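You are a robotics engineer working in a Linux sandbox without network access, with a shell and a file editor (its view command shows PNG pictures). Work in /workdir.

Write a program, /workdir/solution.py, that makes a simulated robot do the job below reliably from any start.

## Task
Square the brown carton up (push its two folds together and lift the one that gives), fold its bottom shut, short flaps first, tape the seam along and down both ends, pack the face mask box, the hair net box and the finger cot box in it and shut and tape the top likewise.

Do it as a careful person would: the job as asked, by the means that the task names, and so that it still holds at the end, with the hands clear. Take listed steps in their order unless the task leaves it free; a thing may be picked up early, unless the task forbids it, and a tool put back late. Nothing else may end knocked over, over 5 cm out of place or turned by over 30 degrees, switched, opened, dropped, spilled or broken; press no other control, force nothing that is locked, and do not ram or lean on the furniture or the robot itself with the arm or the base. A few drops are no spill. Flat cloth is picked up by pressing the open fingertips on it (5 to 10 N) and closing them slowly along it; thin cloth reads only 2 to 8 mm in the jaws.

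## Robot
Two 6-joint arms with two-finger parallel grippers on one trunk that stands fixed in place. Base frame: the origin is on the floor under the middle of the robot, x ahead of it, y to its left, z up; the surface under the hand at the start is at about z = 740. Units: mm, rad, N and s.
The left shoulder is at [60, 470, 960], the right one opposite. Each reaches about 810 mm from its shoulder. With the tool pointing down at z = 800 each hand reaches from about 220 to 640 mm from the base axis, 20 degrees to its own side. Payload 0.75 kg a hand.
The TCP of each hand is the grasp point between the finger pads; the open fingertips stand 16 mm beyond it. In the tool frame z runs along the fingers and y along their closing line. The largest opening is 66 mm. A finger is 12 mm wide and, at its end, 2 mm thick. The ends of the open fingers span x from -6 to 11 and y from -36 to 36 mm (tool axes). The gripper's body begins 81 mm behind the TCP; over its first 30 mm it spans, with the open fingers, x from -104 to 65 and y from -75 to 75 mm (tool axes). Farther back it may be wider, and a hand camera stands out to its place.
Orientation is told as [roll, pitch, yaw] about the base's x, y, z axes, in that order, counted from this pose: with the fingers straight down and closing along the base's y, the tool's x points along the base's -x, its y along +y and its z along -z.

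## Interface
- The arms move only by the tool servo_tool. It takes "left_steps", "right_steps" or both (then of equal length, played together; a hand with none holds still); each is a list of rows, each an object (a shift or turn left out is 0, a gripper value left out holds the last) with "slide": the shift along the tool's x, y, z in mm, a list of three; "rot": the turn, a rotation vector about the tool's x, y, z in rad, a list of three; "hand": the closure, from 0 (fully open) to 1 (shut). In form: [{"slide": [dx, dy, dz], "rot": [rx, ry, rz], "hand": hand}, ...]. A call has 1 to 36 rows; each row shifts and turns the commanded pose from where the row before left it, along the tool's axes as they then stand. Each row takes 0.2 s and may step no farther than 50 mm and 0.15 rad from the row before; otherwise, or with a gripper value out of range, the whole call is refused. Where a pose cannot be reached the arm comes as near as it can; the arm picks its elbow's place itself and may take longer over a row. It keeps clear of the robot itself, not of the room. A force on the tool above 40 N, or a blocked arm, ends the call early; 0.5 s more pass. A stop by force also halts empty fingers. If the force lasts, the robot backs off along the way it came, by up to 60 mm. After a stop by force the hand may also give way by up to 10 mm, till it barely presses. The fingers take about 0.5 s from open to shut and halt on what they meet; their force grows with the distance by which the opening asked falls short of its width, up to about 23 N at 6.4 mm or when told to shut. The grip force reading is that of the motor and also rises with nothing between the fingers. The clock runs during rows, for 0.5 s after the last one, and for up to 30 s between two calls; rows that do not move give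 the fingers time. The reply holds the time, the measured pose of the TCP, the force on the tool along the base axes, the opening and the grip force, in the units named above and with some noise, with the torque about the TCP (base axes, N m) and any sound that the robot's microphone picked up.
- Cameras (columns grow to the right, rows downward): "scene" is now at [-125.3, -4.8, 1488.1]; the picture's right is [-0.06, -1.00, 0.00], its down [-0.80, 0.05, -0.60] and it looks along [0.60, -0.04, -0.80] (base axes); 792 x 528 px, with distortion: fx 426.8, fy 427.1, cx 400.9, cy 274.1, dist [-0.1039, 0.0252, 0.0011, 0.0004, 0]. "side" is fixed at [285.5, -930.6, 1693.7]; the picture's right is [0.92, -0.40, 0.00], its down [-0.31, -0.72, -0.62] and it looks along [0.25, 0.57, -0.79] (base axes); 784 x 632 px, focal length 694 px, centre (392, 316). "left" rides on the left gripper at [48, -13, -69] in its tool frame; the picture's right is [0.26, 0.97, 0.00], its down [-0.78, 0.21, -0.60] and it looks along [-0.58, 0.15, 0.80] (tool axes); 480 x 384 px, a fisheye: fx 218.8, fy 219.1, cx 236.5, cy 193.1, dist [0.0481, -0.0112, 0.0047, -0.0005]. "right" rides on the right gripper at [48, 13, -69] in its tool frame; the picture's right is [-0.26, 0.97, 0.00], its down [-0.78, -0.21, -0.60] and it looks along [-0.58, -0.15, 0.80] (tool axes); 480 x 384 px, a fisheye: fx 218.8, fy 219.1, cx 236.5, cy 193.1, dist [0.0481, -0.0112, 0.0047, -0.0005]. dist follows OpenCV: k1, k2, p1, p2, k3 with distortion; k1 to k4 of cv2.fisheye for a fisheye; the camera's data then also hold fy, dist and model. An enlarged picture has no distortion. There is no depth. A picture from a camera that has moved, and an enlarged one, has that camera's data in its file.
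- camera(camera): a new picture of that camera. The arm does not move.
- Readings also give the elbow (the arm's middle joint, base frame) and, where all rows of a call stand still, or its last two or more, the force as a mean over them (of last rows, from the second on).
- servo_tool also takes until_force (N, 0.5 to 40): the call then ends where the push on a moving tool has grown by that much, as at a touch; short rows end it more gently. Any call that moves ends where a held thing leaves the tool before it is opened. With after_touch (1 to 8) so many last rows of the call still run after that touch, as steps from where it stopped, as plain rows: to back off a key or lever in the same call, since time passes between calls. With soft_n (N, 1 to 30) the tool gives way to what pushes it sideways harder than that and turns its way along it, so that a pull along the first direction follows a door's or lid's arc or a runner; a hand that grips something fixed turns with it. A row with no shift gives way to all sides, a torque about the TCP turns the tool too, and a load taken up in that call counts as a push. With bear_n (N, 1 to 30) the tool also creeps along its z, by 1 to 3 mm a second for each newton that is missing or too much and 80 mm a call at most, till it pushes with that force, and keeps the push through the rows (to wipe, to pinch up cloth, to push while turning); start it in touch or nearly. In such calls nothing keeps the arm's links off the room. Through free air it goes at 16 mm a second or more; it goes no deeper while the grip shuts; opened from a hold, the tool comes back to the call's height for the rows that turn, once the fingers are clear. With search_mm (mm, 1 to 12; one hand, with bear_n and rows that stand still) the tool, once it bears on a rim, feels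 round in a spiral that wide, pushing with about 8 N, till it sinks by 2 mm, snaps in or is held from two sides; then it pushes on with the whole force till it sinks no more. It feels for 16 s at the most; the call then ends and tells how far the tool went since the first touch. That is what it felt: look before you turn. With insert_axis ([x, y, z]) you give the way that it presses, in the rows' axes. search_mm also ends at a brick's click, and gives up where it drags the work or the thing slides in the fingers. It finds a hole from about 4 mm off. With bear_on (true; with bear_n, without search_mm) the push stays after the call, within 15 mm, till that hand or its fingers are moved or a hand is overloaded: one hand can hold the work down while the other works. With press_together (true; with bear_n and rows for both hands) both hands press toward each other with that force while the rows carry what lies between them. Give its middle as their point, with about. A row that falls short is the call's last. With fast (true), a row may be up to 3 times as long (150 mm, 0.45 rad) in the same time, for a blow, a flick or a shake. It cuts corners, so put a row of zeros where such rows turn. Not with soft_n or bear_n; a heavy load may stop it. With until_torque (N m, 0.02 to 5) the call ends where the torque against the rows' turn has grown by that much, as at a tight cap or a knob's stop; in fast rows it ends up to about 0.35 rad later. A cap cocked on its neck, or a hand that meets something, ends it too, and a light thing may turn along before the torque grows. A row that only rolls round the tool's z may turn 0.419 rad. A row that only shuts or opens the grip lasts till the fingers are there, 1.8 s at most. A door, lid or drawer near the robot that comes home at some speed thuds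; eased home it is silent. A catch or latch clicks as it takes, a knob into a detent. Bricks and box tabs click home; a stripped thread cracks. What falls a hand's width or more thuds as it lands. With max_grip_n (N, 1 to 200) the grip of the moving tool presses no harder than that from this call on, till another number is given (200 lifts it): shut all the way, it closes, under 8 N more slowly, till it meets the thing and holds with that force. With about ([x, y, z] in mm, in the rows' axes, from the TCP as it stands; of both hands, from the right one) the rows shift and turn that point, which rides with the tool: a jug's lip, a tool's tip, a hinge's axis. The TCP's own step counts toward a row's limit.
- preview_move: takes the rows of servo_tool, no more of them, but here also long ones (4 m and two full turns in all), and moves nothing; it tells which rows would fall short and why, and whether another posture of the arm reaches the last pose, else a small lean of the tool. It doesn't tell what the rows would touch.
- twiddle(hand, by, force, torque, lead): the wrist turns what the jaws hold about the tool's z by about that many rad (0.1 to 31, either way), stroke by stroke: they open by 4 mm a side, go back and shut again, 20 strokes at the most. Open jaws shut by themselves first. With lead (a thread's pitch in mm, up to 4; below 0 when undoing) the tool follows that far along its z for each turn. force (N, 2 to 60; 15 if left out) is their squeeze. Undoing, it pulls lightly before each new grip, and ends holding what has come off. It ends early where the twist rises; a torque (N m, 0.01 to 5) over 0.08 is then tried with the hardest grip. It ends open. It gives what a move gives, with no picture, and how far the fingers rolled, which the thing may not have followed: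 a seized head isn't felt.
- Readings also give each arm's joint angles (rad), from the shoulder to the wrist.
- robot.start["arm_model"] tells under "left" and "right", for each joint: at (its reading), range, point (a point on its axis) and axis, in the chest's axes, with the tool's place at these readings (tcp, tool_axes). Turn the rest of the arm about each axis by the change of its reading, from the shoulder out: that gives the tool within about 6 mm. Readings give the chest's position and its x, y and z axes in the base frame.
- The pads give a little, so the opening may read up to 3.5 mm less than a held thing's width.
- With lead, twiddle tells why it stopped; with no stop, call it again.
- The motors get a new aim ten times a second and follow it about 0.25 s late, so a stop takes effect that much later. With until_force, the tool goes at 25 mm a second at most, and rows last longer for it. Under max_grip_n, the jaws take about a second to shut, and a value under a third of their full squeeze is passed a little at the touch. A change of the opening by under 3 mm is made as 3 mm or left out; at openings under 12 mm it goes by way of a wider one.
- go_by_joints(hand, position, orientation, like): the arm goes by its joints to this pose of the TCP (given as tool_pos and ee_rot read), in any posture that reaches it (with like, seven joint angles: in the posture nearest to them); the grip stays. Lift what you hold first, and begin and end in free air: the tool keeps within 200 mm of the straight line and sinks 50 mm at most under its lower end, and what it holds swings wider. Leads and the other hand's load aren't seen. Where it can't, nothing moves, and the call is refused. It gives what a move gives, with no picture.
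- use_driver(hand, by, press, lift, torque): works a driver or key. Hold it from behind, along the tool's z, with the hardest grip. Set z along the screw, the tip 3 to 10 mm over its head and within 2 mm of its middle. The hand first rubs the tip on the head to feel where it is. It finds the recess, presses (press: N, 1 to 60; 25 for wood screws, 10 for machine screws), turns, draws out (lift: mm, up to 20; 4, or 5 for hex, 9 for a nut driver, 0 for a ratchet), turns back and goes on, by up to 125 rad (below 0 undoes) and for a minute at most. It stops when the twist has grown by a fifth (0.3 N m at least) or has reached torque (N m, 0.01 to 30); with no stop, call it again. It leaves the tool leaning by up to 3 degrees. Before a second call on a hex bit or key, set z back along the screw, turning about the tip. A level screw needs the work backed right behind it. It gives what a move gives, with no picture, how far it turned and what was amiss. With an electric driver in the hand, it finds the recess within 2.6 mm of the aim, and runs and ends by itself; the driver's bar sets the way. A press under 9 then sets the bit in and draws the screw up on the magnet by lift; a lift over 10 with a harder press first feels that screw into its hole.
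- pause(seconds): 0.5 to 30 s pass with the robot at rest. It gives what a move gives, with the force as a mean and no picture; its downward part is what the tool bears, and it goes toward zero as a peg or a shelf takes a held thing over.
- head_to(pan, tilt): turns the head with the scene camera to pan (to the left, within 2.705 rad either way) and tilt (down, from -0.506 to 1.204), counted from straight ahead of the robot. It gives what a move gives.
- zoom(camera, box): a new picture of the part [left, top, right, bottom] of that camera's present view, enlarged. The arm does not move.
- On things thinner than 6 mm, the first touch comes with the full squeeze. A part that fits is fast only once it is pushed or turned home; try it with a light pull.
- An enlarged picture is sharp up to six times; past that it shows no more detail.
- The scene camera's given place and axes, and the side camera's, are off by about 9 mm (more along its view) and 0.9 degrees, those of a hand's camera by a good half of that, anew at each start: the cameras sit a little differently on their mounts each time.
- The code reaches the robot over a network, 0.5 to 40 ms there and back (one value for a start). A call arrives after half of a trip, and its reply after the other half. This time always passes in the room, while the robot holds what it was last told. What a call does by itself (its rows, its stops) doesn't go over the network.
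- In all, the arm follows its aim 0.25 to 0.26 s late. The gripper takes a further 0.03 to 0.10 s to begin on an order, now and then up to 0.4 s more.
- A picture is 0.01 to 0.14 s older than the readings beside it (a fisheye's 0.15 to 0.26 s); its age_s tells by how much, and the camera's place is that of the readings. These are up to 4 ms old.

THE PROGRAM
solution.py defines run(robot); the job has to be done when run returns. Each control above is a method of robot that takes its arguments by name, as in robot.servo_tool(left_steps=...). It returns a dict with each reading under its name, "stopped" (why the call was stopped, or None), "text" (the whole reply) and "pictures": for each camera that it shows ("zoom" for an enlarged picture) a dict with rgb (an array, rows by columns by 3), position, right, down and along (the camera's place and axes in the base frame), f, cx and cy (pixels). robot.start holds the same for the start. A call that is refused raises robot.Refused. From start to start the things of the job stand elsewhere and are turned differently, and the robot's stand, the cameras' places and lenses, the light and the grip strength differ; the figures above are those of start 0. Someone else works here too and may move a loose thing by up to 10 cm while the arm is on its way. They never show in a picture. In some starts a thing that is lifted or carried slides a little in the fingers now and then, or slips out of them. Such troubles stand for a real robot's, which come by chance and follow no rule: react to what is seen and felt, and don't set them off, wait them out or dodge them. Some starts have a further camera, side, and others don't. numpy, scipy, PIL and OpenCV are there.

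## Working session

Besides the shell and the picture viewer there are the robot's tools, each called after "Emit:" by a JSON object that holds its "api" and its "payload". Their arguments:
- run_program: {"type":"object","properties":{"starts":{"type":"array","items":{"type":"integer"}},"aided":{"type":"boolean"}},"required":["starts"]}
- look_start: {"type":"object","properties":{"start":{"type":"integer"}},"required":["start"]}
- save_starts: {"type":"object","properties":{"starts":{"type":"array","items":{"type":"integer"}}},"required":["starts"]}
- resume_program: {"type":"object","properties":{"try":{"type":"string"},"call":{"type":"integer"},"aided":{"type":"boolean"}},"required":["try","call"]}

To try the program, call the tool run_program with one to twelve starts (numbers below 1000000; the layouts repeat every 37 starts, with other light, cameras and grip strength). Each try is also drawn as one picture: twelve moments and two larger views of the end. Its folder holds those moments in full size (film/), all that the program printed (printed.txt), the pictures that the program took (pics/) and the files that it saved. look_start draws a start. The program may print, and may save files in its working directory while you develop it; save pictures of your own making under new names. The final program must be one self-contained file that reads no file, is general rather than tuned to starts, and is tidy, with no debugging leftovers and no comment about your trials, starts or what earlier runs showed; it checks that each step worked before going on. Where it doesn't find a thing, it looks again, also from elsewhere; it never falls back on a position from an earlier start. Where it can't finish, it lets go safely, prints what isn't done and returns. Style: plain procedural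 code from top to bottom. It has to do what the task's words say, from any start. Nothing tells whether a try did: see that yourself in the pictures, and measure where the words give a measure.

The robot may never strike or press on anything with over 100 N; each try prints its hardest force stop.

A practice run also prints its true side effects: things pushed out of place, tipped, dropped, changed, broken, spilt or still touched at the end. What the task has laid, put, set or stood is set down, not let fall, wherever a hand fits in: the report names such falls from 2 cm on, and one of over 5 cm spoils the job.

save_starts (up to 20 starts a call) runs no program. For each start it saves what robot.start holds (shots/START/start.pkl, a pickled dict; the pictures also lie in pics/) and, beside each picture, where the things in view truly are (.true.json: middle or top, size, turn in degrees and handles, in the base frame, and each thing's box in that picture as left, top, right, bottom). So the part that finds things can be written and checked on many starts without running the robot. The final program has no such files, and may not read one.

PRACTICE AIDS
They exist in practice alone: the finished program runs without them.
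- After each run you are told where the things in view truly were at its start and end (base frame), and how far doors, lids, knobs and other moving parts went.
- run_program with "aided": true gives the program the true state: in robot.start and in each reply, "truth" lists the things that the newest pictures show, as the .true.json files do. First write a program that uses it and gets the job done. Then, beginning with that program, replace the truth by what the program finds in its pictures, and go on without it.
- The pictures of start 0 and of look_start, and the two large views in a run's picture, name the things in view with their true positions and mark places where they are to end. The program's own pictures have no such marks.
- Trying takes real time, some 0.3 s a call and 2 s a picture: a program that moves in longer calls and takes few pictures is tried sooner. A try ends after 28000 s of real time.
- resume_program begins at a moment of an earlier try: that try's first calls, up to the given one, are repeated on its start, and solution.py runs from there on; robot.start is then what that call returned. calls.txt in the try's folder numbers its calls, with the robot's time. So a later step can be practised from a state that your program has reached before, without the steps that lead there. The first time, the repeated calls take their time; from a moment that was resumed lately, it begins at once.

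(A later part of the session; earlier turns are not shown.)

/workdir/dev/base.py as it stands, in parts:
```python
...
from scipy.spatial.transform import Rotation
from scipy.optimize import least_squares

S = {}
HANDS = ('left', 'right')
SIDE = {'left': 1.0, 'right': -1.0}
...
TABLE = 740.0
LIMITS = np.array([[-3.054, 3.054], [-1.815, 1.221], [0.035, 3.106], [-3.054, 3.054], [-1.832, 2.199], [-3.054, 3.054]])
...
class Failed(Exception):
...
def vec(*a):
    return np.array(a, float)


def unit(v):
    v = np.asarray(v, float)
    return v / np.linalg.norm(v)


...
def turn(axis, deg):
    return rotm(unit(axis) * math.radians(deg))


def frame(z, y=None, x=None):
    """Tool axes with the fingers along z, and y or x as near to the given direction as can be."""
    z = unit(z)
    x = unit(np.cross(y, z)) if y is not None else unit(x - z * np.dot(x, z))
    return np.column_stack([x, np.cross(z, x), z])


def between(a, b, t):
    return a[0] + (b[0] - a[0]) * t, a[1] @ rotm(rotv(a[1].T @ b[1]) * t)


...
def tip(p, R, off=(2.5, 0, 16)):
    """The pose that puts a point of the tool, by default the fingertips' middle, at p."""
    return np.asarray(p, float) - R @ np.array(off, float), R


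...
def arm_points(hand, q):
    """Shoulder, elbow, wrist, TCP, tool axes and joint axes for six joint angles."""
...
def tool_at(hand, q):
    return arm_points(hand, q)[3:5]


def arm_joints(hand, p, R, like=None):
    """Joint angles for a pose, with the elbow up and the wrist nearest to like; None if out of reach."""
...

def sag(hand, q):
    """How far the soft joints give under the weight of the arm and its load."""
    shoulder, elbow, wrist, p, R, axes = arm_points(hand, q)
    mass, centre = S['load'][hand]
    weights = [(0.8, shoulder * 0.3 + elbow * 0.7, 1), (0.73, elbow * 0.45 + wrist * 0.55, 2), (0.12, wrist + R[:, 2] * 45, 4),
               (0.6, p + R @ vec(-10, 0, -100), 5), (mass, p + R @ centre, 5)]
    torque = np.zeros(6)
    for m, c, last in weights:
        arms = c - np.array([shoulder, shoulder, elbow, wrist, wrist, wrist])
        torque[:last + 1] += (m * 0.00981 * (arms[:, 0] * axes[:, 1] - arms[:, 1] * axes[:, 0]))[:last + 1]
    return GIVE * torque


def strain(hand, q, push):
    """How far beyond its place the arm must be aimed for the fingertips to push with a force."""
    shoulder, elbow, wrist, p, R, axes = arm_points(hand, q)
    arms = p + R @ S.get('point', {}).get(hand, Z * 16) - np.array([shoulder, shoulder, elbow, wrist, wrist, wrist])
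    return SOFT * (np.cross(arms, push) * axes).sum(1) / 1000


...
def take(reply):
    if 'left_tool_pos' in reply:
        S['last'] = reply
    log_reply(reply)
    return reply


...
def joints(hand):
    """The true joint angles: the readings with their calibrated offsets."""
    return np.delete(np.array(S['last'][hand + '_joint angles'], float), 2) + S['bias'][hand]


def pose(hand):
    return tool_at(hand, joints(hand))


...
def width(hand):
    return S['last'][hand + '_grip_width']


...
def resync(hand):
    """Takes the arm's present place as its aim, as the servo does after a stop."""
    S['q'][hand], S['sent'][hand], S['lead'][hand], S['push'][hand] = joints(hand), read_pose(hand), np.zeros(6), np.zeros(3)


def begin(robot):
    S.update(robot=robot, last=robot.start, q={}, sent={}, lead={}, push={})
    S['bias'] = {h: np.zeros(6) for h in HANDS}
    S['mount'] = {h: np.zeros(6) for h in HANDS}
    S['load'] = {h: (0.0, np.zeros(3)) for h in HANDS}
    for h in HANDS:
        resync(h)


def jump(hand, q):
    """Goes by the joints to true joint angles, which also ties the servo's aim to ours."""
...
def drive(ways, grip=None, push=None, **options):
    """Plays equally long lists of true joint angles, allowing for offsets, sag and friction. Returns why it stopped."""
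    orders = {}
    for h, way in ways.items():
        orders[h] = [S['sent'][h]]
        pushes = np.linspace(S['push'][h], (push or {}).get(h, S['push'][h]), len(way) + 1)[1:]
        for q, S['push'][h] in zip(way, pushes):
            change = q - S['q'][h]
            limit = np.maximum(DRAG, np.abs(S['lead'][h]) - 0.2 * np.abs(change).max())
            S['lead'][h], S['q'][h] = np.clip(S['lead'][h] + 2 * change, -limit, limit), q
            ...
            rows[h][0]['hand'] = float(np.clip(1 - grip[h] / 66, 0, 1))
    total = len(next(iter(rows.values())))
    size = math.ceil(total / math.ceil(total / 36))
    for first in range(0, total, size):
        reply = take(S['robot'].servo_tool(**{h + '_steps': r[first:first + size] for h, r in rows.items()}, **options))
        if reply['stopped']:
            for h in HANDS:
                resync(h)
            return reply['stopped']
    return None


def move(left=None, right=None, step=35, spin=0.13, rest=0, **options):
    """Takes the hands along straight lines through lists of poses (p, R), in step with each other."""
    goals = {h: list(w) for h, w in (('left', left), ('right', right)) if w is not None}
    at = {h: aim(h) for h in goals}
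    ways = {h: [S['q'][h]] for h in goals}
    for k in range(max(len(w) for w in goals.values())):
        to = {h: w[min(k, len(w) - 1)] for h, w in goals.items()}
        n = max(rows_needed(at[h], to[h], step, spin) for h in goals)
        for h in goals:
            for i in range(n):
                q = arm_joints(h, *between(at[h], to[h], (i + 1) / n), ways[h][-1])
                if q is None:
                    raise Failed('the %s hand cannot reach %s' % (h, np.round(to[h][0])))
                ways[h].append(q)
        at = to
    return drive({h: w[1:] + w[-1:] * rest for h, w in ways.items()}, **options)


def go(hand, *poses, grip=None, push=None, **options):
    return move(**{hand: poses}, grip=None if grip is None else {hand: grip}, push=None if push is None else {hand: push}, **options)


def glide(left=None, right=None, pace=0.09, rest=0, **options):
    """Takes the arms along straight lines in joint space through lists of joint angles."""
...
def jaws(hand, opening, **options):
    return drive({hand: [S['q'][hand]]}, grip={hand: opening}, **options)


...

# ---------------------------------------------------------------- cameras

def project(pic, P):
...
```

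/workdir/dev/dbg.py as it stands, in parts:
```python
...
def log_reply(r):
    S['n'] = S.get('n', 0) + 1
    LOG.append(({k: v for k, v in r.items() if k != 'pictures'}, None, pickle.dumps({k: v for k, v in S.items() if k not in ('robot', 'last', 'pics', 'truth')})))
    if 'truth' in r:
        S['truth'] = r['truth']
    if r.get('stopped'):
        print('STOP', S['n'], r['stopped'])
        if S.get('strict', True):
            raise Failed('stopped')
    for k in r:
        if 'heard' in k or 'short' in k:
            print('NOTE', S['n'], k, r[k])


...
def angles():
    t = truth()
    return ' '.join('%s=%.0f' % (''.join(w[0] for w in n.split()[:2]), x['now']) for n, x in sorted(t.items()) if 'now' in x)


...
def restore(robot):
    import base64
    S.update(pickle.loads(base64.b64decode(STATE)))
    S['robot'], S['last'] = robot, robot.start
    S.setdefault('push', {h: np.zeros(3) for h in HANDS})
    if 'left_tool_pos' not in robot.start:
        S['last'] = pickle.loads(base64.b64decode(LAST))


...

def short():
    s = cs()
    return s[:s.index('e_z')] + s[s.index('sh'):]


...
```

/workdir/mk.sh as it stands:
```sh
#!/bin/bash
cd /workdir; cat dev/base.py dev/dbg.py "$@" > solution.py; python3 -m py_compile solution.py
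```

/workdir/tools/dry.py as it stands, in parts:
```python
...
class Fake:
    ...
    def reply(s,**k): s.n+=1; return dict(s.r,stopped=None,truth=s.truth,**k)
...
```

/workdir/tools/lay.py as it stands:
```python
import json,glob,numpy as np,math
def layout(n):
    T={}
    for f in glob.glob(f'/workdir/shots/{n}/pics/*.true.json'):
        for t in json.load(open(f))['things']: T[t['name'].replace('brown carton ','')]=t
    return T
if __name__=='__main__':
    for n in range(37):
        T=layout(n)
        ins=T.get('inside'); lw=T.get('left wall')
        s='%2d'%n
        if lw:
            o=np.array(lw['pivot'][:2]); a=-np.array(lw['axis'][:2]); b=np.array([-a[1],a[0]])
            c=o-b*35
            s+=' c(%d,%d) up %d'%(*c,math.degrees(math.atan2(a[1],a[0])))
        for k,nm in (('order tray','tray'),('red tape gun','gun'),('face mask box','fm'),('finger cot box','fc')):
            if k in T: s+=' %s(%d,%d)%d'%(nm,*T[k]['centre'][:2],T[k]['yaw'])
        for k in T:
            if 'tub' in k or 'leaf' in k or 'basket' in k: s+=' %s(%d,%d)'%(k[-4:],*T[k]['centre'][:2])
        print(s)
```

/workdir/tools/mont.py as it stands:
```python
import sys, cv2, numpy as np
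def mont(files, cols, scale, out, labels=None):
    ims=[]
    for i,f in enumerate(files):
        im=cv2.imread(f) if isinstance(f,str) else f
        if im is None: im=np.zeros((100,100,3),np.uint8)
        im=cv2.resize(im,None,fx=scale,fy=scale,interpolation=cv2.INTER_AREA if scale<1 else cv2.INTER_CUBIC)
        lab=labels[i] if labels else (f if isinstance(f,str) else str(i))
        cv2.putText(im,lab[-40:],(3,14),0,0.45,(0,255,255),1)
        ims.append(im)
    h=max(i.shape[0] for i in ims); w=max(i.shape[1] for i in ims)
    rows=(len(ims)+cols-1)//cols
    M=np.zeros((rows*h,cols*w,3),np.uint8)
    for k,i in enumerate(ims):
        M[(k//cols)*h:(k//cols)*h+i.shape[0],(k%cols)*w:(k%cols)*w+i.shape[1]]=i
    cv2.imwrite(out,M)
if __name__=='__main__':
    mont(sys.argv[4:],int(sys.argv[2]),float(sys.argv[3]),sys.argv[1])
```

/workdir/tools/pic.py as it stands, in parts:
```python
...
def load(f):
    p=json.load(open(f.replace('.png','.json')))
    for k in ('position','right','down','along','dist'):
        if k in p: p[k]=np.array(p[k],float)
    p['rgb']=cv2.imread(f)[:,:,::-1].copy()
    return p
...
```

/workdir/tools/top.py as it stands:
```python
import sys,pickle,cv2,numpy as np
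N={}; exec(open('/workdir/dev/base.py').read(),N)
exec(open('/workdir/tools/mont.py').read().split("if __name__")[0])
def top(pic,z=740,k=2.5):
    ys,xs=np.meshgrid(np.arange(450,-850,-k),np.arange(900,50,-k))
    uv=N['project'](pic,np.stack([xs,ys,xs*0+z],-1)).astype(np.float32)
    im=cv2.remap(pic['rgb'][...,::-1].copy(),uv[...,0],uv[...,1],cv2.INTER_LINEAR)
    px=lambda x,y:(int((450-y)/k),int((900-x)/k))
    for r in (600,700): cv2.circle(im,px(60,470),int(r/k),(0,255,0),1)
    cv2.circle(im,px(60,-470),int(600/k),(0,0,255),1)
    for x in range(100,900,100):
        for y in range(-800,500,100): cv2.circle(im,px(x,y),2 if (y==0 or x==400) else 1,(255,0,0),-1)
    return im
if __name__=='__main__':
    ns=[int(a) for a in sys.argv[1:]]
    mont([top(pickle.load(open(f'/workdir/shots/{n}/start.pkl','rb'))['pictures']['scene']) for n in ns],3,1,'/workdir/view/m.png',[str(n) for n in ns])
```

View /workdir/start0/pics/000_scene.png

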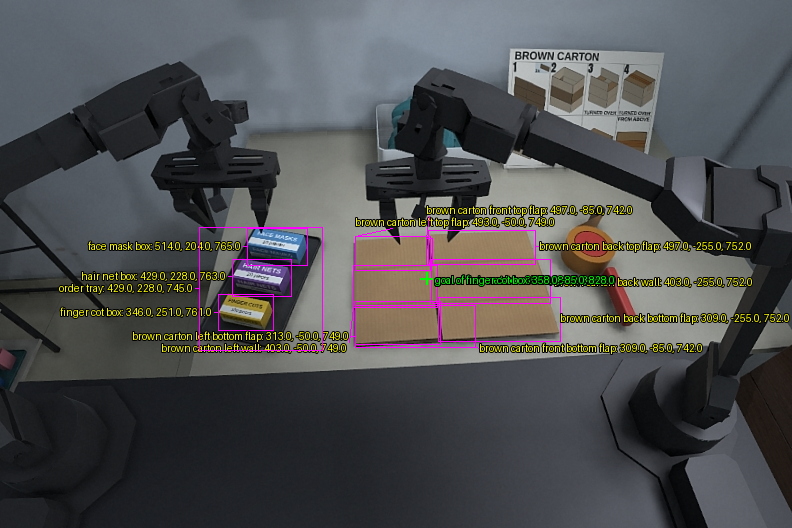

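View /workdir/start0/pics/000_side.png

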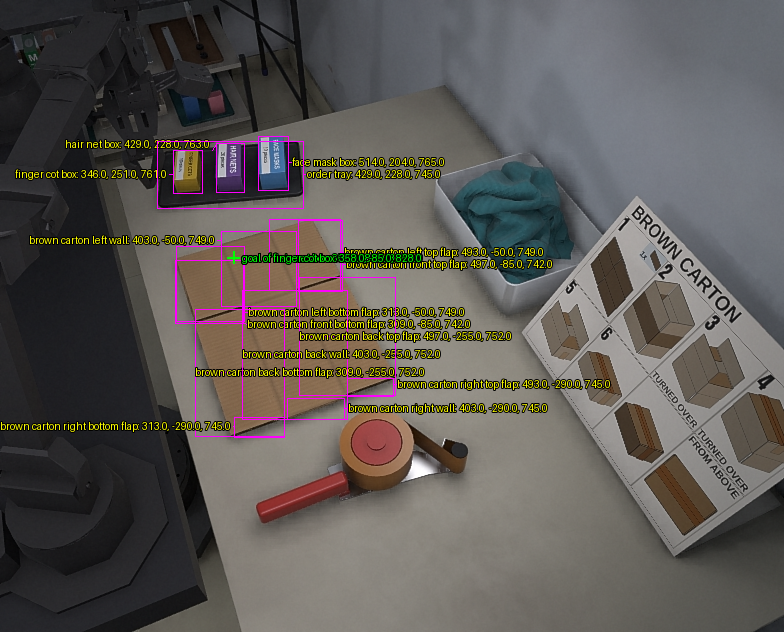

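```bash
cd /workdir
python3 tools/lay.py | cut -c1-110
cat > /tmp/tp.py <<'E'
exec(open('/workdir/dev/base.py').read())
np.set_printoptions(suppress=True,linewidth=200)
cos, sin = lambda d: math.cos(math.radians(d)), lambda d: math.sin(math.radians(d))
def gunframe(t,a):
    u=-Z*cos(a)+t*sin(a); w=np.cross(Z,t); return np.column_stack([u,np.cross(w,u),w])
def stroke(c,az,th,ysign,tsign,ug=-95):
    e=vec(cos(az),sin(az),0); t=e*tsign
    RG=frame(vec(cos(th),0,-sin(th)),y=Y*ysign); PG=vec(ug,-27,0)
    way=[(-150,-25,8),(-135,-25,8),(-135,20,8),(-100,12,0),(-50,12,0),(0,12,0),(50,12,-15),(100,12,-35),(135,12,-50),(135,-15,-52),(135,-45,-52),(170,-45,-52)]
    best=None
    for br in (1,-1):
        like=vec(0,0,0,0,br*9,0); Q=[]; reach=0
        for k in range(len(way)-1):
          for f in np.linspace(0,1,4,endpoint=False):
            s,h,l=np.array(way[k])*(1-f)+np.array(way[k+1])*f
            G=gunframe(t,l); p=vec(*c,929+h)+t*s+G@(PG-vec(105,-57,0)); R=G@RG
            reach=max(reach,np.linalg.norm(p-200*R[:,2]-vec(60,-470,960)))
            q=arm_joints('right',p,R,like)
            if q is None: return None,reach
            like=q; Q.append(q)
        Q=np.unwrap(np.array(Q),axis=0)
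        m=np.minimum(Q-LIMITS[:,0],LIMITS[:,1]-Q).min(0)
        if best is None or m.min()>best[0]: best=(m.min(),int(m.argmin()),np.abs(Q[:,4]).min())
    return best,reach
for name,th,ys,ts in (('nat CCW',33,1,-1),('rev CCW',33,-1,-1),('swing CW',-33,1,1)):
    print(name)
    for c in ((400,-150),(440,-170),(440,-220),(480,-170),(480,-220)):
        print(c,' | '.join('%d: %s'%(az,(lambda b,r:'--' if b is None else '%.2f j%d s%.1f r%d'%(*b,r))(*stroke(c,az,th,ys,ts))) for az in (-20,-30,-40,-50,-60,-75,-90)))
E
python3 /tmp/tp.py
```

```text
 0 c(403,-170) up 0 tray(429,228)-106 fm(514,204)-106 fc(346,251)-106
 1 c(445,-295) up 48 tray(411,92)-126 gun(376,-584)-19 fm(482,40)-126 fc(342,143)-126
 2 c(448,-132) up 4 tray(526,223)-104 fm(611,201)-104 fc(443,243)-104
 3 c(267,-209) up 4 tray(384,213)109 gun(320,-487)25 fm(300,184)109 fc(465,241)109
 4 c(537,-287) up 1 gun(506,-617)26 fm(609,122)-93 fc(435,132)-93
 5 c(485,-332) up -18 tray(480,58)93 fm(392,54)93 fc(566,62)93
 6 c(383,-255) up 11 tray(431,139)66 gun(423,-578)-11 fm(350,175)66 fc(509,104)66
 7 c(353,-270) up 0 tray(447,94)-101 fm(533,77)-101 fc(363,110)-101
 8 c(409,-192) up -5 tray(484,133)-93 gun(437,-490)0 fm(572,128)-93 fc(398,138)-93
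 9 c(353,-220) up 0 tray(340,183)87 gun(373,-550)0 fm(252,187)87 fc(426,179)87
10 c(488,-332) up 50 gun(448,-650)9 fm(378,15)95 fc(551,29)95
11 c(353,-220) up 0 tray(440,151)-90 fm(528,151)-90 fc(354,151)-90
12 c(530,-280) up -12 tray(544,95)110 fm(462,65)110 fc(625,125)110
13 c(484,-249) up 21 tray(387,162)-100 fm(474,146)-100 fc(303,178)-100
14 c(444,-213) up 0 tray(460,156)106 fm(375,132)106 fc(542,180)106
15 c(473,-201) up 11 tray(478,209)-91 fm(566,208)-91 fc(392,211)-91
16 c(426,-270) up 28 tray(387,93)-106 gun(427,-616)10 fm(472,68)-106 fc(305,117)-106
17 c(411,-346) up 15 tray(458,43)-177 gun(418,-667)20 fm(463,-45)-177 fc(453,129)-177
18 c(425,-205) up 12 tray(465,177)84 gun(450,-474)6 fm(378,185)84 fc(551,168)84
19 c(475,-279) up -9 tray(566,99)-57 fm(640,147)-57 fc(494,53)-57
20 c(353,-220) up 0 tray(471,169)96 gun(373,-550)0 fm(383,160)96 fc(557,178)96
21 c(442,-142) up -7 tray(564,178)86 fm(477,184)86 fc(650,173)86
22 c(353,-220) up 0 tray(406,176)-107 fm(490,151)-107 fc(324,201)-107
23 c(484,-270) up 5 tray(496,90)89 gun(454,-550)8 fm(408,92)89 fc(582,89)89
24 c(446,-243) up 2 tray(536,151)107 gun(398,-526)22 fm(452,124)107 fc(618,176)107
25 c(411,-71) up 99 tray(354,261)99 fm(268,247)99 fc(439,276)99
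26 c(435,-217) up 17 tray(513,108)94 gun(395,-500)-11 fm(426,102)94 fc(599,115)94
27 c(432,-238) up 34 tray(402,151)66 fm(321,186)66 fc(480,116)66
28 c(447,-206) up 12 fm(440,201)90 fc(614,200)90
29 c(328,-139) up -11 tray(333,229)91 fm(245,227)91 fc(419,230)91
30 c(360,-148) up 2 fm(477,194)120 fc(628,281)120
31 c(362,-297) up -26 tray(435,84)-76 fm(520,105)-76 fc(351,64)-76
32 c(320,-265) up -10 tray(445,96)-98 gun(350,-552)-6 fm(532,84)-98 fc(360,108)-98
33 c(503,-270) up 0 tray(503,75)-90 gun(523,-600)0 fm(591,75)-90 fc(417,75)-90
34 c(373,-258) up -1 fm(592,65)-86 fc(419,54)-86
35 c(356,-150) up 17 tray(288,247)1 fm(287,335)1 fc(289,161)1
36 c(353,-270) up 0 tray(484,126)75 gun(373,-600)0 fm(399,149)75 fc(567,104)75  tub(822,-280)
nat CCW
(400, -150) -20: -- | -30: -0.76 j5 s1.1 r599 | -40: -0.69 j5 s1.2 r566 | -50: -- | -60: -- | -75: -- | -90: --
(440, -170) -20: -- | -30: -- | -40: -0.70 j5 s1.1 r594 | -50: -0.59 j5 s1.2 r587 | -60: -- | -75: -- | -90: --
(440, -220) -20: -- | -30: -- | -40: -0.78 j5 s1.1 r590 | -50: -0.72 j5 s1.1 r558 | -60: -0.59 j5 s1.2 r600 | -75: -- | -90: --
(480, -170) -20: -- | -30: -- | -40: -- | -50: -0.53 j5 s1.2 r593 | -60: -- | -75: -- | -90: --
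(480, -220) -20: -- | -30: -- | -40: -- | -50: -0.67 j5 s1.2 r589 | -60: -- | -75: -- | -90: --
rev CCW
(400, -150) -20: -- | -30: 0.46 j2 s1.1 r599 | -40: 0.57 j4 s1.2 r566 | -50: -- | -60: -- | -75: -- | -90: --
(440, -170) -20: -- | -30: -- | -40: 0.54 j2 s1.1 r594 | -50: 0.39 j1 s1.2 r587 | -60: -- | -75: -- | -90: --
(440, -220) -20: -- | -30: -- | -40: 0.57 j4 s1.1 r590 | -50: 0.56 j4 s1.1 r558 | -60: 0.28 j1 s1.2 r600 | -75: -- | -90: --
(480, -170) -20: -- | -30: -- | -40: -- | -50: 0.37 j1 s1.2 r593 | -60: -- | -75: -- | -90: --
(480, -220) -20: -- | -30: -- | -40: -- | -50: 0.62 j2 s1.2 r589 | -60: -- | -75: -- | -90: --
swing CW
(400, -150) -20: -- | -30: -- | -40: -- | -50: 0.50 j4 s1.2 r568 | -60: 0.61 j4 s1.1 r587 | -75: -- | -90: --
(440, -170) -20: -- | -30: -- | -40: -- | -50: -- | -60: 0.60 j4 s1.2 r583 | -75: -- | -90: --
(440, -220) -20: -- | -30: -- | -40: -- | -50: -- | -60: 0.50 j4 s1.2 r560 | -75: 0.53 j4 s1.1 r595 | -90: --
(480, -170) -20: -- | -30: -- | -40: -- | -50: -- | -60: 0.42 j1 s1.2 r596 | -75: -- | -90: --
(480, -220) -20: -- | -30: -- | -40: -- | -50: -- | -60: 0.31 j1 s1.2 r596 | -75: -- | -90: --
```

```bash
cd /workdir && cat > /tmp/tp2.py <<'E'
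exec(open('/tmp/tp.py').read().split('for name,th')[0])
def D(h,ps): p,R=ps; return np.linalg.norm(p-200*R[:,2]-vec(60,470*SIDE[h],960))
def v1(c,az,zc=876):
    e=vec(cos(az),sin(az),0); a=np.cross(Z,e); c=vec(*c,zc)
    lean=lambda n,g: frame(-n*sin(g)-Z*cos(g),x=n)
    R={'pinch':tip(c+a*87+e*62+Z*109,lean(e,0)),'over':tip(c+a*87+e*62+Z*150,lean(e,0)),'press':tip(c+a*33+e*25+Z*110,lean(e,0)),
       'pivot':tip(c+e*124+Z*50,frame(turn(Z,-35)@-e,y=Z))}
    L={'left':tip(c-e*58+Z*47,lean(-e,54)),'strad':tip(c-e*72+Z*53,lean(-e,50)),'side':tip(c-e*95+a*72+Z*53,lean(turn(Z,-30)@-e,55))}
    return {k:D('right',v) for k,v in R.items()},{k:D('left',v) for k,v in L.items()}
for c in ((360,-170),(400,-150),(400,-200),(440,-170),(440,-220),(470,-190),(470,-230)):
    for az in (-40,-50,-65,-75):
        r,l=v1(c,az)
        t=[stroke(c,az,33,-1,-1,-80),stroke(c,az,-33,1,1,-80),stroke(c,az,45,-1,-1,-80),stroke(c,az,-45,1,1,-80)]
        print(c,az,'R',' '.join('%d'%v for v in r.values()),'L',' '.join('%d'%v for v in l.values()),'ccw/cw',' '.join('--' if b is None else '%d(%.1f)'%(x,b[0]) for b,x in t))
E
python3 /tmp/tp2.py; python3 tools/top.py 4 12 33 5 10 17 19 1 25
```

```text
(360, -170) -40 R 571 590 519 454 L 514 514 428 ccw/cw 522(0.6) 578(0.4) 484(0.8) 540(0.6)
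(360, -170) -50 R 564 582 516 402 L 495 495 446 ccw/cw 578(0.4) 522(0.6) 540(0.6) 484(0.8)
(360, -170) -65 R 548 568 509 320 L 484 483 496 ccw/cw -- 569(0.6) -- 535(0.9)
(360, -170) -75 R 536 556 504 263 L 489 488 539 ccw/cw -- 599(0.4) -- 569(0.7)
(400, -150) -40 R 611 629 557 495 L 507 506 433 ccw/cw 556(0.6) -- 518(0.8) 576(0.4)
(400, -150) -50 R 604 621 554 442 L 491 490 457 ccw/cw 595(0.3) 556(0.5) 556(0.5) 516(0.7)
(400, -150) -65 R 589 606 548 359 L 485 484 511 ccw/cw -- 594(0.6) -- 559(0.8)
(400, -150) -75 R 576 594 543 302 L 494 493 556 ccw/cw -- -- -- 594(0.5)
(400, -200) -40 R 584 602 529 494 L 553 553 473 ccw/cw 549(0.7) -- 513(0.9) 582(0.4)
(400, -200) -50 R 578 596 527 444 L 536 535 494 ccw/cw 547(0.5) 565(0.5) 508(0.7) 526(0.6)
(400, -200) -65 R 564 583 521 363 L 528 527 545 ccw/cw -- 555(0.7) 593(0.3) 520(0.9)
(400, -200) -75 R 553 572 516 307 L 535 534 588 ccw/cw -- 587(0.6) -- 554(0.8)
(440, -170) -40 R 630 647 574 534 L 539 538 473 ccw/cw 585(0.7) -- 548(0.8) --
(440, -170) -50 R 624 641 571 482 L 525 524 498 ccw/cw 576(0.4) 597(0.3) 536(0.6) 557(0.5)
(440, -170) -65 R 610 627 566 399 L 522 521 554 ccw/cw -- 590(0.6) -- 554(0.8)
(440, -170) -75 R 598 616 561 343 L 533 532 599 ccw/cw -- -- -- 590(0.6)
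(440, -220) -40 R 606 623 549 535 L 585 584 512 ccw/cw 580(0.6) -- 545(0.9) --
(440, -220) -50 R 600 618 547 485 L 570 568 534 ccw/cw 547(0.6) -- 510(0.8) 568(0.5)
(440, -220) -65 R 588 606 542 405 L 564 563 587 ccw/cw -- 553(0.6) 578(0.4) 516(0.8)
(440, -220) -75 R 578 596 537 350 L 573 572 631 ccw/cw -- 585(0.6) -- 551(0.8)
(470, -190) -40 R 644 660 586 564 L 569 568 507 ccw/cw -- -- 571(0.7) --
(470, -190) -50 R 638 654 584 513 L 556 555 533 ccw/cw 573(0.5) -- 535(0.7) 589(0.3)
(470, -190) -65 R 625 642 579 431 L 555 554 589 ccw/cw -- 586(0.6) -- 548(0.8)
(470, -190) -75 R 614 631 574 374 L 567 566 635 ccw/cw -- -- -- 584(0.7)
(470, -230) -40 R 625 642 567 566 L 605 604 537 ccw/cw 604(0.3) -- 570(0.7) --
(470, -230) -50 R 621 638 566 516 L 591 590 561 ccw/cw 571(0.7) -- 534(0.8) 599(0.2)
(470, -230) -65 R 609 627 561 437 L 588 587 615 ccw/cw -- 557(0.6) 573(0.4) 519(0.7)
(470, -230) -75 R 599 617 557 381 L 598 597 660 ccw/cw -- 590(0.6) -- 554(0.8)
```

View /workdir/view/m.png

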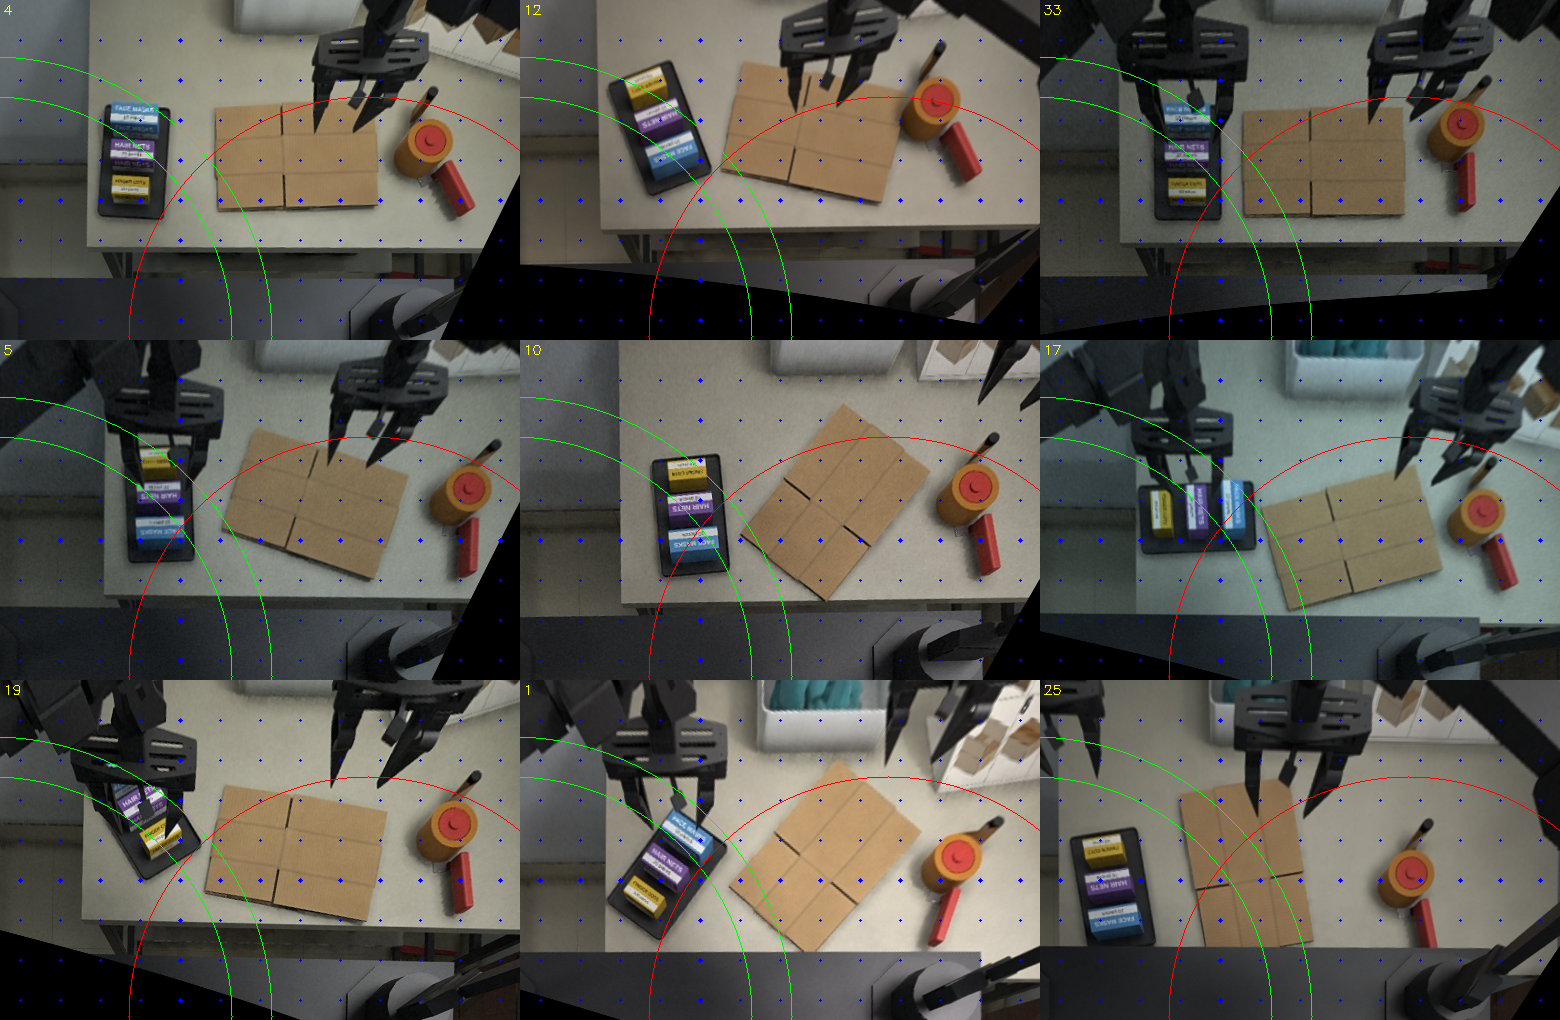

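```bash
cd /workdir
python3 - <<'E'
import pickle,glob
for r in ('053','054','057'):
    for l in pickle.load(open(glob.glob('runs/'+r+'*')[0]+'/log.pkl','rb')):
        if 'heard' in l[0]: print(r,repr(l[0]['heard']))
print(l[0].keys())
E
cat tools/log.py; python3 tools/log.py 030 | sed -n '6,16p' | cut -c1-200
```

```text
053 'rip'
053 'rip, rip'
054 'rip, rip'
054 'snap'
057 'rip'
057 'rip'
dict_keys(['stopped', 'text', '3.92 times; it has an f, cx and cy of its own', 'truth'])
"""log.py RUN [first] : per call time, forces, carton angles"""
import sys,pickle,glob,numpy as np
run=glob.glob('/workdir/runs/'+sys.argv[1]+'*')[0]; first=int(sys.argv[2]) if len(sys.argv)>2 else 0; last=int(sys.argv[3]) if len(sys.argv)>3 else 9999
for l in pickle.load(open(run+'/log.pkl','rb')):
    r=l[0]; n=pickle.loads(l[2])['n']
    if not first<=n<=last or 'left_tool_pos' not in r: continue
    t={x['name'].replace('brown carton ',''):x for x in r.get('truth',[])}
    f=lambda end:'/'.join('%.0f'%t['%s %s flap'%(k,end)]['now'] if '%s %s flap'%(k,end) in t else '-' for k in('left','right','front','back'))
    i=lambda v:','.join('%.0f'%x for x in v)
    print(n,r.get('t'),'L',i(r['left_tool_pos']),'F',i(r['left_wrist_force']),'R',i(r['right_tool_pos']),'F',i(r['right_wrist_force']),'sh',t.get('left wall',t.get('right wall',{})).get('now'),'B',f('bottom'),'T',f('top'))
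6 7.7 L 356,-7,754 F -3,7,4 R 355,-397,771 F -4,-1,2 sh 2.0 B 0/-0/-/0 T 0/-0/0/0
7 8.9 L 352,-12,755 F -4,14,2 R 356,-393,771 F -2,-9,1 sh 2.0 B 0/-0/-/0 T 0/-0/0/0
8 10.4 L 352,-12,756 F -2,12,2 R 354,-394,780 F -1,-10,-4 sh 4.7 B 0/-0/0/0 T 0/-0/0/0
9 11.7 L 352,-12,756 F -5,9,1 R 356,-394,775 F -2,-3,1 sh 3.3 B 0/-0/-/0 T 0/-0/0/0
10 12.6 L 350,-6,754 F 3,-6,-2 R 356,-403,774 F 1,0,2 sh 2.0 B 0/-0/0/0 T 0/-0/-/0
11 13.3 L 351,-3,754 F 4,-6,-3 R 354,-403,773 F -1,1,-2 sh 2.0 B 0/-0/-/0 T 0/-0/0/0
12 14.5 L 355,-4,755 F -2,3,2 R 356,-403,770 F -4,-1,2 sh 2.0 B 0/-0/-/0 T 0/-0/0/0
13 15.4 L 355,-4,755 F -2,3,2 R 357,-401,771 F -4,0,1 sh 2.0 B 0/-0/-/0 T 0/-0/0/0
14 16.5 L 355,-6,754 F -4,7,3 R 357,-396,770 F -2,-2,1 sh 2.0 B 0/-0/-/0 T 0/-0/0/0
15 17.7 L 353,-10,755 F -4,14,2 R 356,-393,770 F -4,-10,1 sh 2.0 B 0/-0/-/0 T 0/-0/0/0
16 19.2 L 353,-10,755 F -5,16,2 R 354,-393,781 F 0,-10,-4 sh 5.6 B 0/-0/-/0 T 0/-0/0/0
```

```bash
cd /workdir && cp dev/base.py dev/base_v2.py && cp dev/dbg.py dev/dbg_v2.py && python3 - <<'E'
s=open('dev/base.py').read()
s=s.replace("from scipy.optimize import least_squares\n","from scipy.optimize import least_squares\nfrom scipy.sparse.csgraph import shortest_path\n")
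s=s.replace('''def unit(v):''','''def cos(deg):
    return math.cos(math.radians(deg))


def sin(deg):
    return math.sin(math.radians(deg))


def heading(deg):
    return vec(cos(deg), sin(deg), 0)


def azimuth(v):
    return math.degrees(math.atan2(v[1], v[0]))


def unit(v):''')
s=s.replace('''def between(a, b, t):''','''def lean(n, deg):
    """Tool axes leaning back toward the level direction n, with the jaws closing across it and the camera below."""
    return frame(-n * sin(deg) - Z * cos(deg), x=n * cos(deg) - Z * sin(deg))


def shifted(pose, d):
    return pose[0] + d, pose[1]


def backed(pose, mm):
    return shifted(pose, -pose[1][:, 2] * mm)


def slab(centre, axes, half):
    """A block: its middle, its three axes as rows and its half sizes."""
    return np.asarray(centre, float), np.asarray(axes, float), np.asarray(half, float)


def upright(centre, d, half):
    return slab(centre, [d, np.cross(Z, d), Z], half)


def between(a, b, t):''')
s=s.replace('''def sag(hand, q):''','''def margin(q):
    """How far, in rad, the joints are from their limits and the arm from its full stretch."""
    return -9.0 if q is None else min((q - LIMITS[:, 0]).min(), (LIMITS[:, 1] - q).min(), q[2] - 0.3)


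def easy(hand, pose):
    """The joint angles for a pose with the least twist in the wrist."""
    both = [arm_joints(hand, *pose, vec(0, 0, 0, 0, k * 9, 0)) for k in (1, -1)]
    if both[0] is None:
        raise Failed('the %s hand cannot reach %s' % (hand, np.round(pose[0])))
    return min(both, key=lambda q: abs(q[3]) + abs(q[5]) + 9 * (margin(q) < 0))


def sag(hand, q):''')
s=s.replace("S.get('point', {}).get(hand, Z * 16)","S['point'][hand]")
s=s.replace('''        S['last'] = reply
''','''        S['last'] = reply
    S['heard'] += reply.get('heard', '').split(', ')
''')
s=s.replace('''q={}, sent={}, lead={}, push={})
    S['bias'] = {h: np.zeros(6) for h in HANDS}
    S['mount'] = {h: np.zeros(6) for h in HANDS}
    S['load'] = {h: (0.0, np.zeros(3)) for h in HANDS}
    for h in HANDS:
        resync(h)
''','''heard=[], things=dict(FIXED))
    for key in ('q', 'sent', 'lead', 'push', 'bias', 'mount', 'load', 'point', 'held'):
        S[key] = {}
    for h in HANDS:
        S['bias'][h], S['mount'][h] = np.zeros(6), np.zeros(6)
        unload(h)
        resync(h)


def unload(hand):
    S['load'][hand], S['point'][hand], S['held'][hand] = (0.0, np.zeros(3)), Z * 16, np.zeros((0, 4))
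''')
s=s.replace("allowing for offsets, sag and friction. Returns why it stopped.","allowing for offsets, sag and friction.")
s=s.replace('''            return reply['stopped']
    return None
''','''            raise Failed('a move was stopped: %s' % reply['stopped'])
''')
s=s.replace("    return drive({h: w[1:]","    drive({h: w[1:]").replace("    return move(**{hand","    move(**{hand").replace("    return drive({hand: [S['q'][hand]]}","    drive({hand: [S['q'][hand]]}")
s=s.replace('''# ---------------------------------------------------------------- cameras
''','''# ---------------------------------------------------------------- free ways

FIXED = {'table': upright((500, 0, TABLE - 100), X, (900, 1500, 100)), 'stand': upright((-100, 0, 700), X, (245, 700, 165)),
         'mast': upright((-200, 0, 1200), X, (150, 90, 500)), 'back': upright((900, -300, 800), X, (190, 700, 170))}
FINGER = vec((2.5, 1, 11, 6), (2.5, 5, -4, 10), (2, 11, -30, 19), (2, 6, -58, 24))
GRIPPER = vec(*[(0, y, -93, 21) for y in (-57, -20, 20, 57)], (-52, 0, -120, 27), (-90, 0, -120, 27), (46, -13, -86, 21), (46, 13, -86, 21),
              (0, 0, -135, 35), (0, 0, -170, 35))


def balls(hand, q, opening=None):
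    """Rows of x, y, z and radius that cover an arm, its gripper and what it holds."""
    shoulder, elbow, wrist, p, R, _ = arm_points(hand, q)
    finger = FINGER + vec(0, (width(hand) if opening is None else opening) / 2, 0, 0)
    tool = np.vstack([finger, finger * vec(1, -1, 1, 1), GRIPPER, S['held'][hand]])
    tool[:, :3] = p + tool[:, :3] @ R.T
    fore = np.linspace(np.r_[wrist, 36], np.r_[elbow, 45], 7)
    return np.vstack([tool, fore, np.r_[(shoulder + elbow) / 2, 60]])


def gap_to(B, blocks):
    """The least distance between balls and blocks."""
    C, A, H = (np.array(v) for v in zip(*blocks))
    out = np.abs(np.einsum('mij,nmj->nmi', A, B[:, None, :3] - C)) - H
    return (np.linalg.norm(np.maximum(out, 0), axis=2) + np.minimum(out.max(2), 0) - B[:, 3:]).min()


def gap_between(A, B):
    return (np.linalg.norm(A[:, None, :3] - B[:, :3], axis=2) - A[:, 3:] - B[:, 3]).min()


def free_way(hand, goal):
    """Joint angles through which the arm gets to its goal clear of the things and of the other arm."""
    other = HANDS[hand == 'left']
    there, blocks, rng = balls(other, S['q'][other]), list(S['things'].values()), np.random.default_rng(0)
    ends = [S['q'][hand], goal]
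    end_balls = [balls(hand, q) for q in ends]
    end_gaps = [min(gap_to(B, blocks), gap_between(B, there)) for B in end_balls]

    def free(q):
        B = balls(hand, q)
        needed = min([30] + [g - 3 + 0.15 * np.abs(B - E).max() for g, E in zip(end_gaps, end_balls)])
        return min(gap_to(B, blocks), gap_between(B, there)) > needed

    nodes = list(ends)
    for q in ends:
        for back, up in ((60, 0), (0, 60), (120, 30), (60, 120), (0, 200), (140, 140)):
            nodes.append(arm_joints(hand, *shifted(backed(tool_at(hand, q), back), Z * up), q))
    for spread in (0, 0.25, 0.5, 0.8):
        nodes += [ends[0] + (goal - ends[0]) * rng.random() + (rng.normal(0, 1, 6) - vec(0, 1, 0, 0, 0, 0)) * spread for _ in range(40 * bool(spread))]
        nodes = ends + [q for q in nodes[2:] if margin(q) > 0 and free(q)]
        cost = np.linalg.norm((np.array(nodes)[:, None] - nodes) * vec(1, 1, 1, 0.5, 0.6, 0.4), axis=2) + 0.15
        passed = set()
        for _ in range(300):
            before = shortest_path(cost, indices=0, return_predecessors=True)[1]
            if before[1] < 0:
                break
            way = [1]
            while way[0]:
                way.insert(0, before[way[0]])
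            for i, j in set(zip(way, way[1:])) - passed:
                between_them = np.linspace(nodes[i], nodes[j], int(np.abs(nodes[i] - nodes[j]).max() / 0.04) + 3)[1:-1]
                if not all(free(q) for q in rng.permutation(between_them)):
                    cost[i, j] = cost[j, i] = 0
                    break
                passed.add((i, j))
            else:
                return [nodes[i] for i in way[1:]]
    raise Failed('no free way for the %s arm' % hand)


def travel(hand, to, grip=None, pace=0.1, rest=0):
    """Takes a hand through free air to a pose or to joint angles."""
    goal = easy(hand, to) if isinstance(to, tuple) else to
    glide(**{hand: free_way(hand, goal)}, pace=pace, rest=rest, grip=None if grip is None else {hand: grip}, push={hand: np.zeros(3)})
    if np.abs(joints(hand) - goal).max() > 0.25:
        jump(hand, goal)


# ---------------------------------------------------------------- cameras
''')
open('dev/base.py','w').write(s)

d=open('dev/dbg.py').read()
d=d.replace('''        if S.get('strict', True):
            raise Failed('stopped')
''','')
d=d.replace('''    for k in r:
        if 'heard' in k or 'short' in k:
            print('NOTE', S['n'], k, r[k])
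''','''    for k in r:
        if 'heard' in k or 'short' in k:
            print('[%d %s]' % (S['n'], r[k] if k == 'heard' else k))
''')
i=d.index('cos, sin = lambda'); j=d.index('def short()')
d=d[:i]+d[j:]
d=d.replace("    S.setdefault('push', {h: np.zeros(3) for h in HANDS})\n","")
open('dev/dbg.py','w').write(d)
E
python3 - <<'E'
import json,glob
T={}
for f in glob.glob('/workdir/shots/11/pics/*.true.json'):
    for t in json.load(open(f))['things']: T[t['name']]=t
for k in ('face mask box','order tray','red tape gun','brown carton left wall','brown carton left top flap'): print(T.get(k))
print(list(T))
E
```

```text
{'name': 'face mask box', 'centre': [528.0, 151.0, 765.0], 'size': [115.0, 52.0, 42.0], 'yaw': -90.0, 'tilt': 0, 'foot_top_z': [744.0, 786.0], 'box': [195, 179, 266, 228]}
{'name': 'order tray', 'centre': [440.0, 151.0, 745.0], 'size': [170.0, 290.0, 11.0], 'yaw': -90.0, 'tilt': 0, 'foot_top_z': [740.0, 751.0], 'box': [181, 58, 327, 228]}
None
{'name': 'brown carton left wall', 'centre': [353.0, -100.0, 749.0], 'moves': 'turns', 'axis': [-1.0, 0.0, 0.0], 'pivot': [353.0, -185.0, 750.0], 'now': 2.0, 'shut_open': [90.0, 0.0], 'box': [43, 11, 171, 126]}
{'name': 'brown carton left top flap', 'centre': [443.0, -100.0, 749.0], 'handles': [[478.0, -100.0, 749.0]], 'moves': 'turns', 'axis': [0.0, 1.0, -0.03], 'pivot': [400.0, -100.0, 749.0], 'now': 0.0, 'shut_open': [90.0, 0.0], 'box': [53, 77, 152, 146]}
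['brown carton', 'face mask box', 'brown carton inside', 'hair net box', 'finger cot box', 'order tray', 'brown carton back wall', 'brown carton left wall', 'brown carton back top flap', 'brown carton back bottom flap', 'brown carton right wall', 'brown carton front top flap', 'brown carton front bottom flap', 'brown carton left top flap', 'brown carton left bottom flap', 'brown carton right top flap']
```

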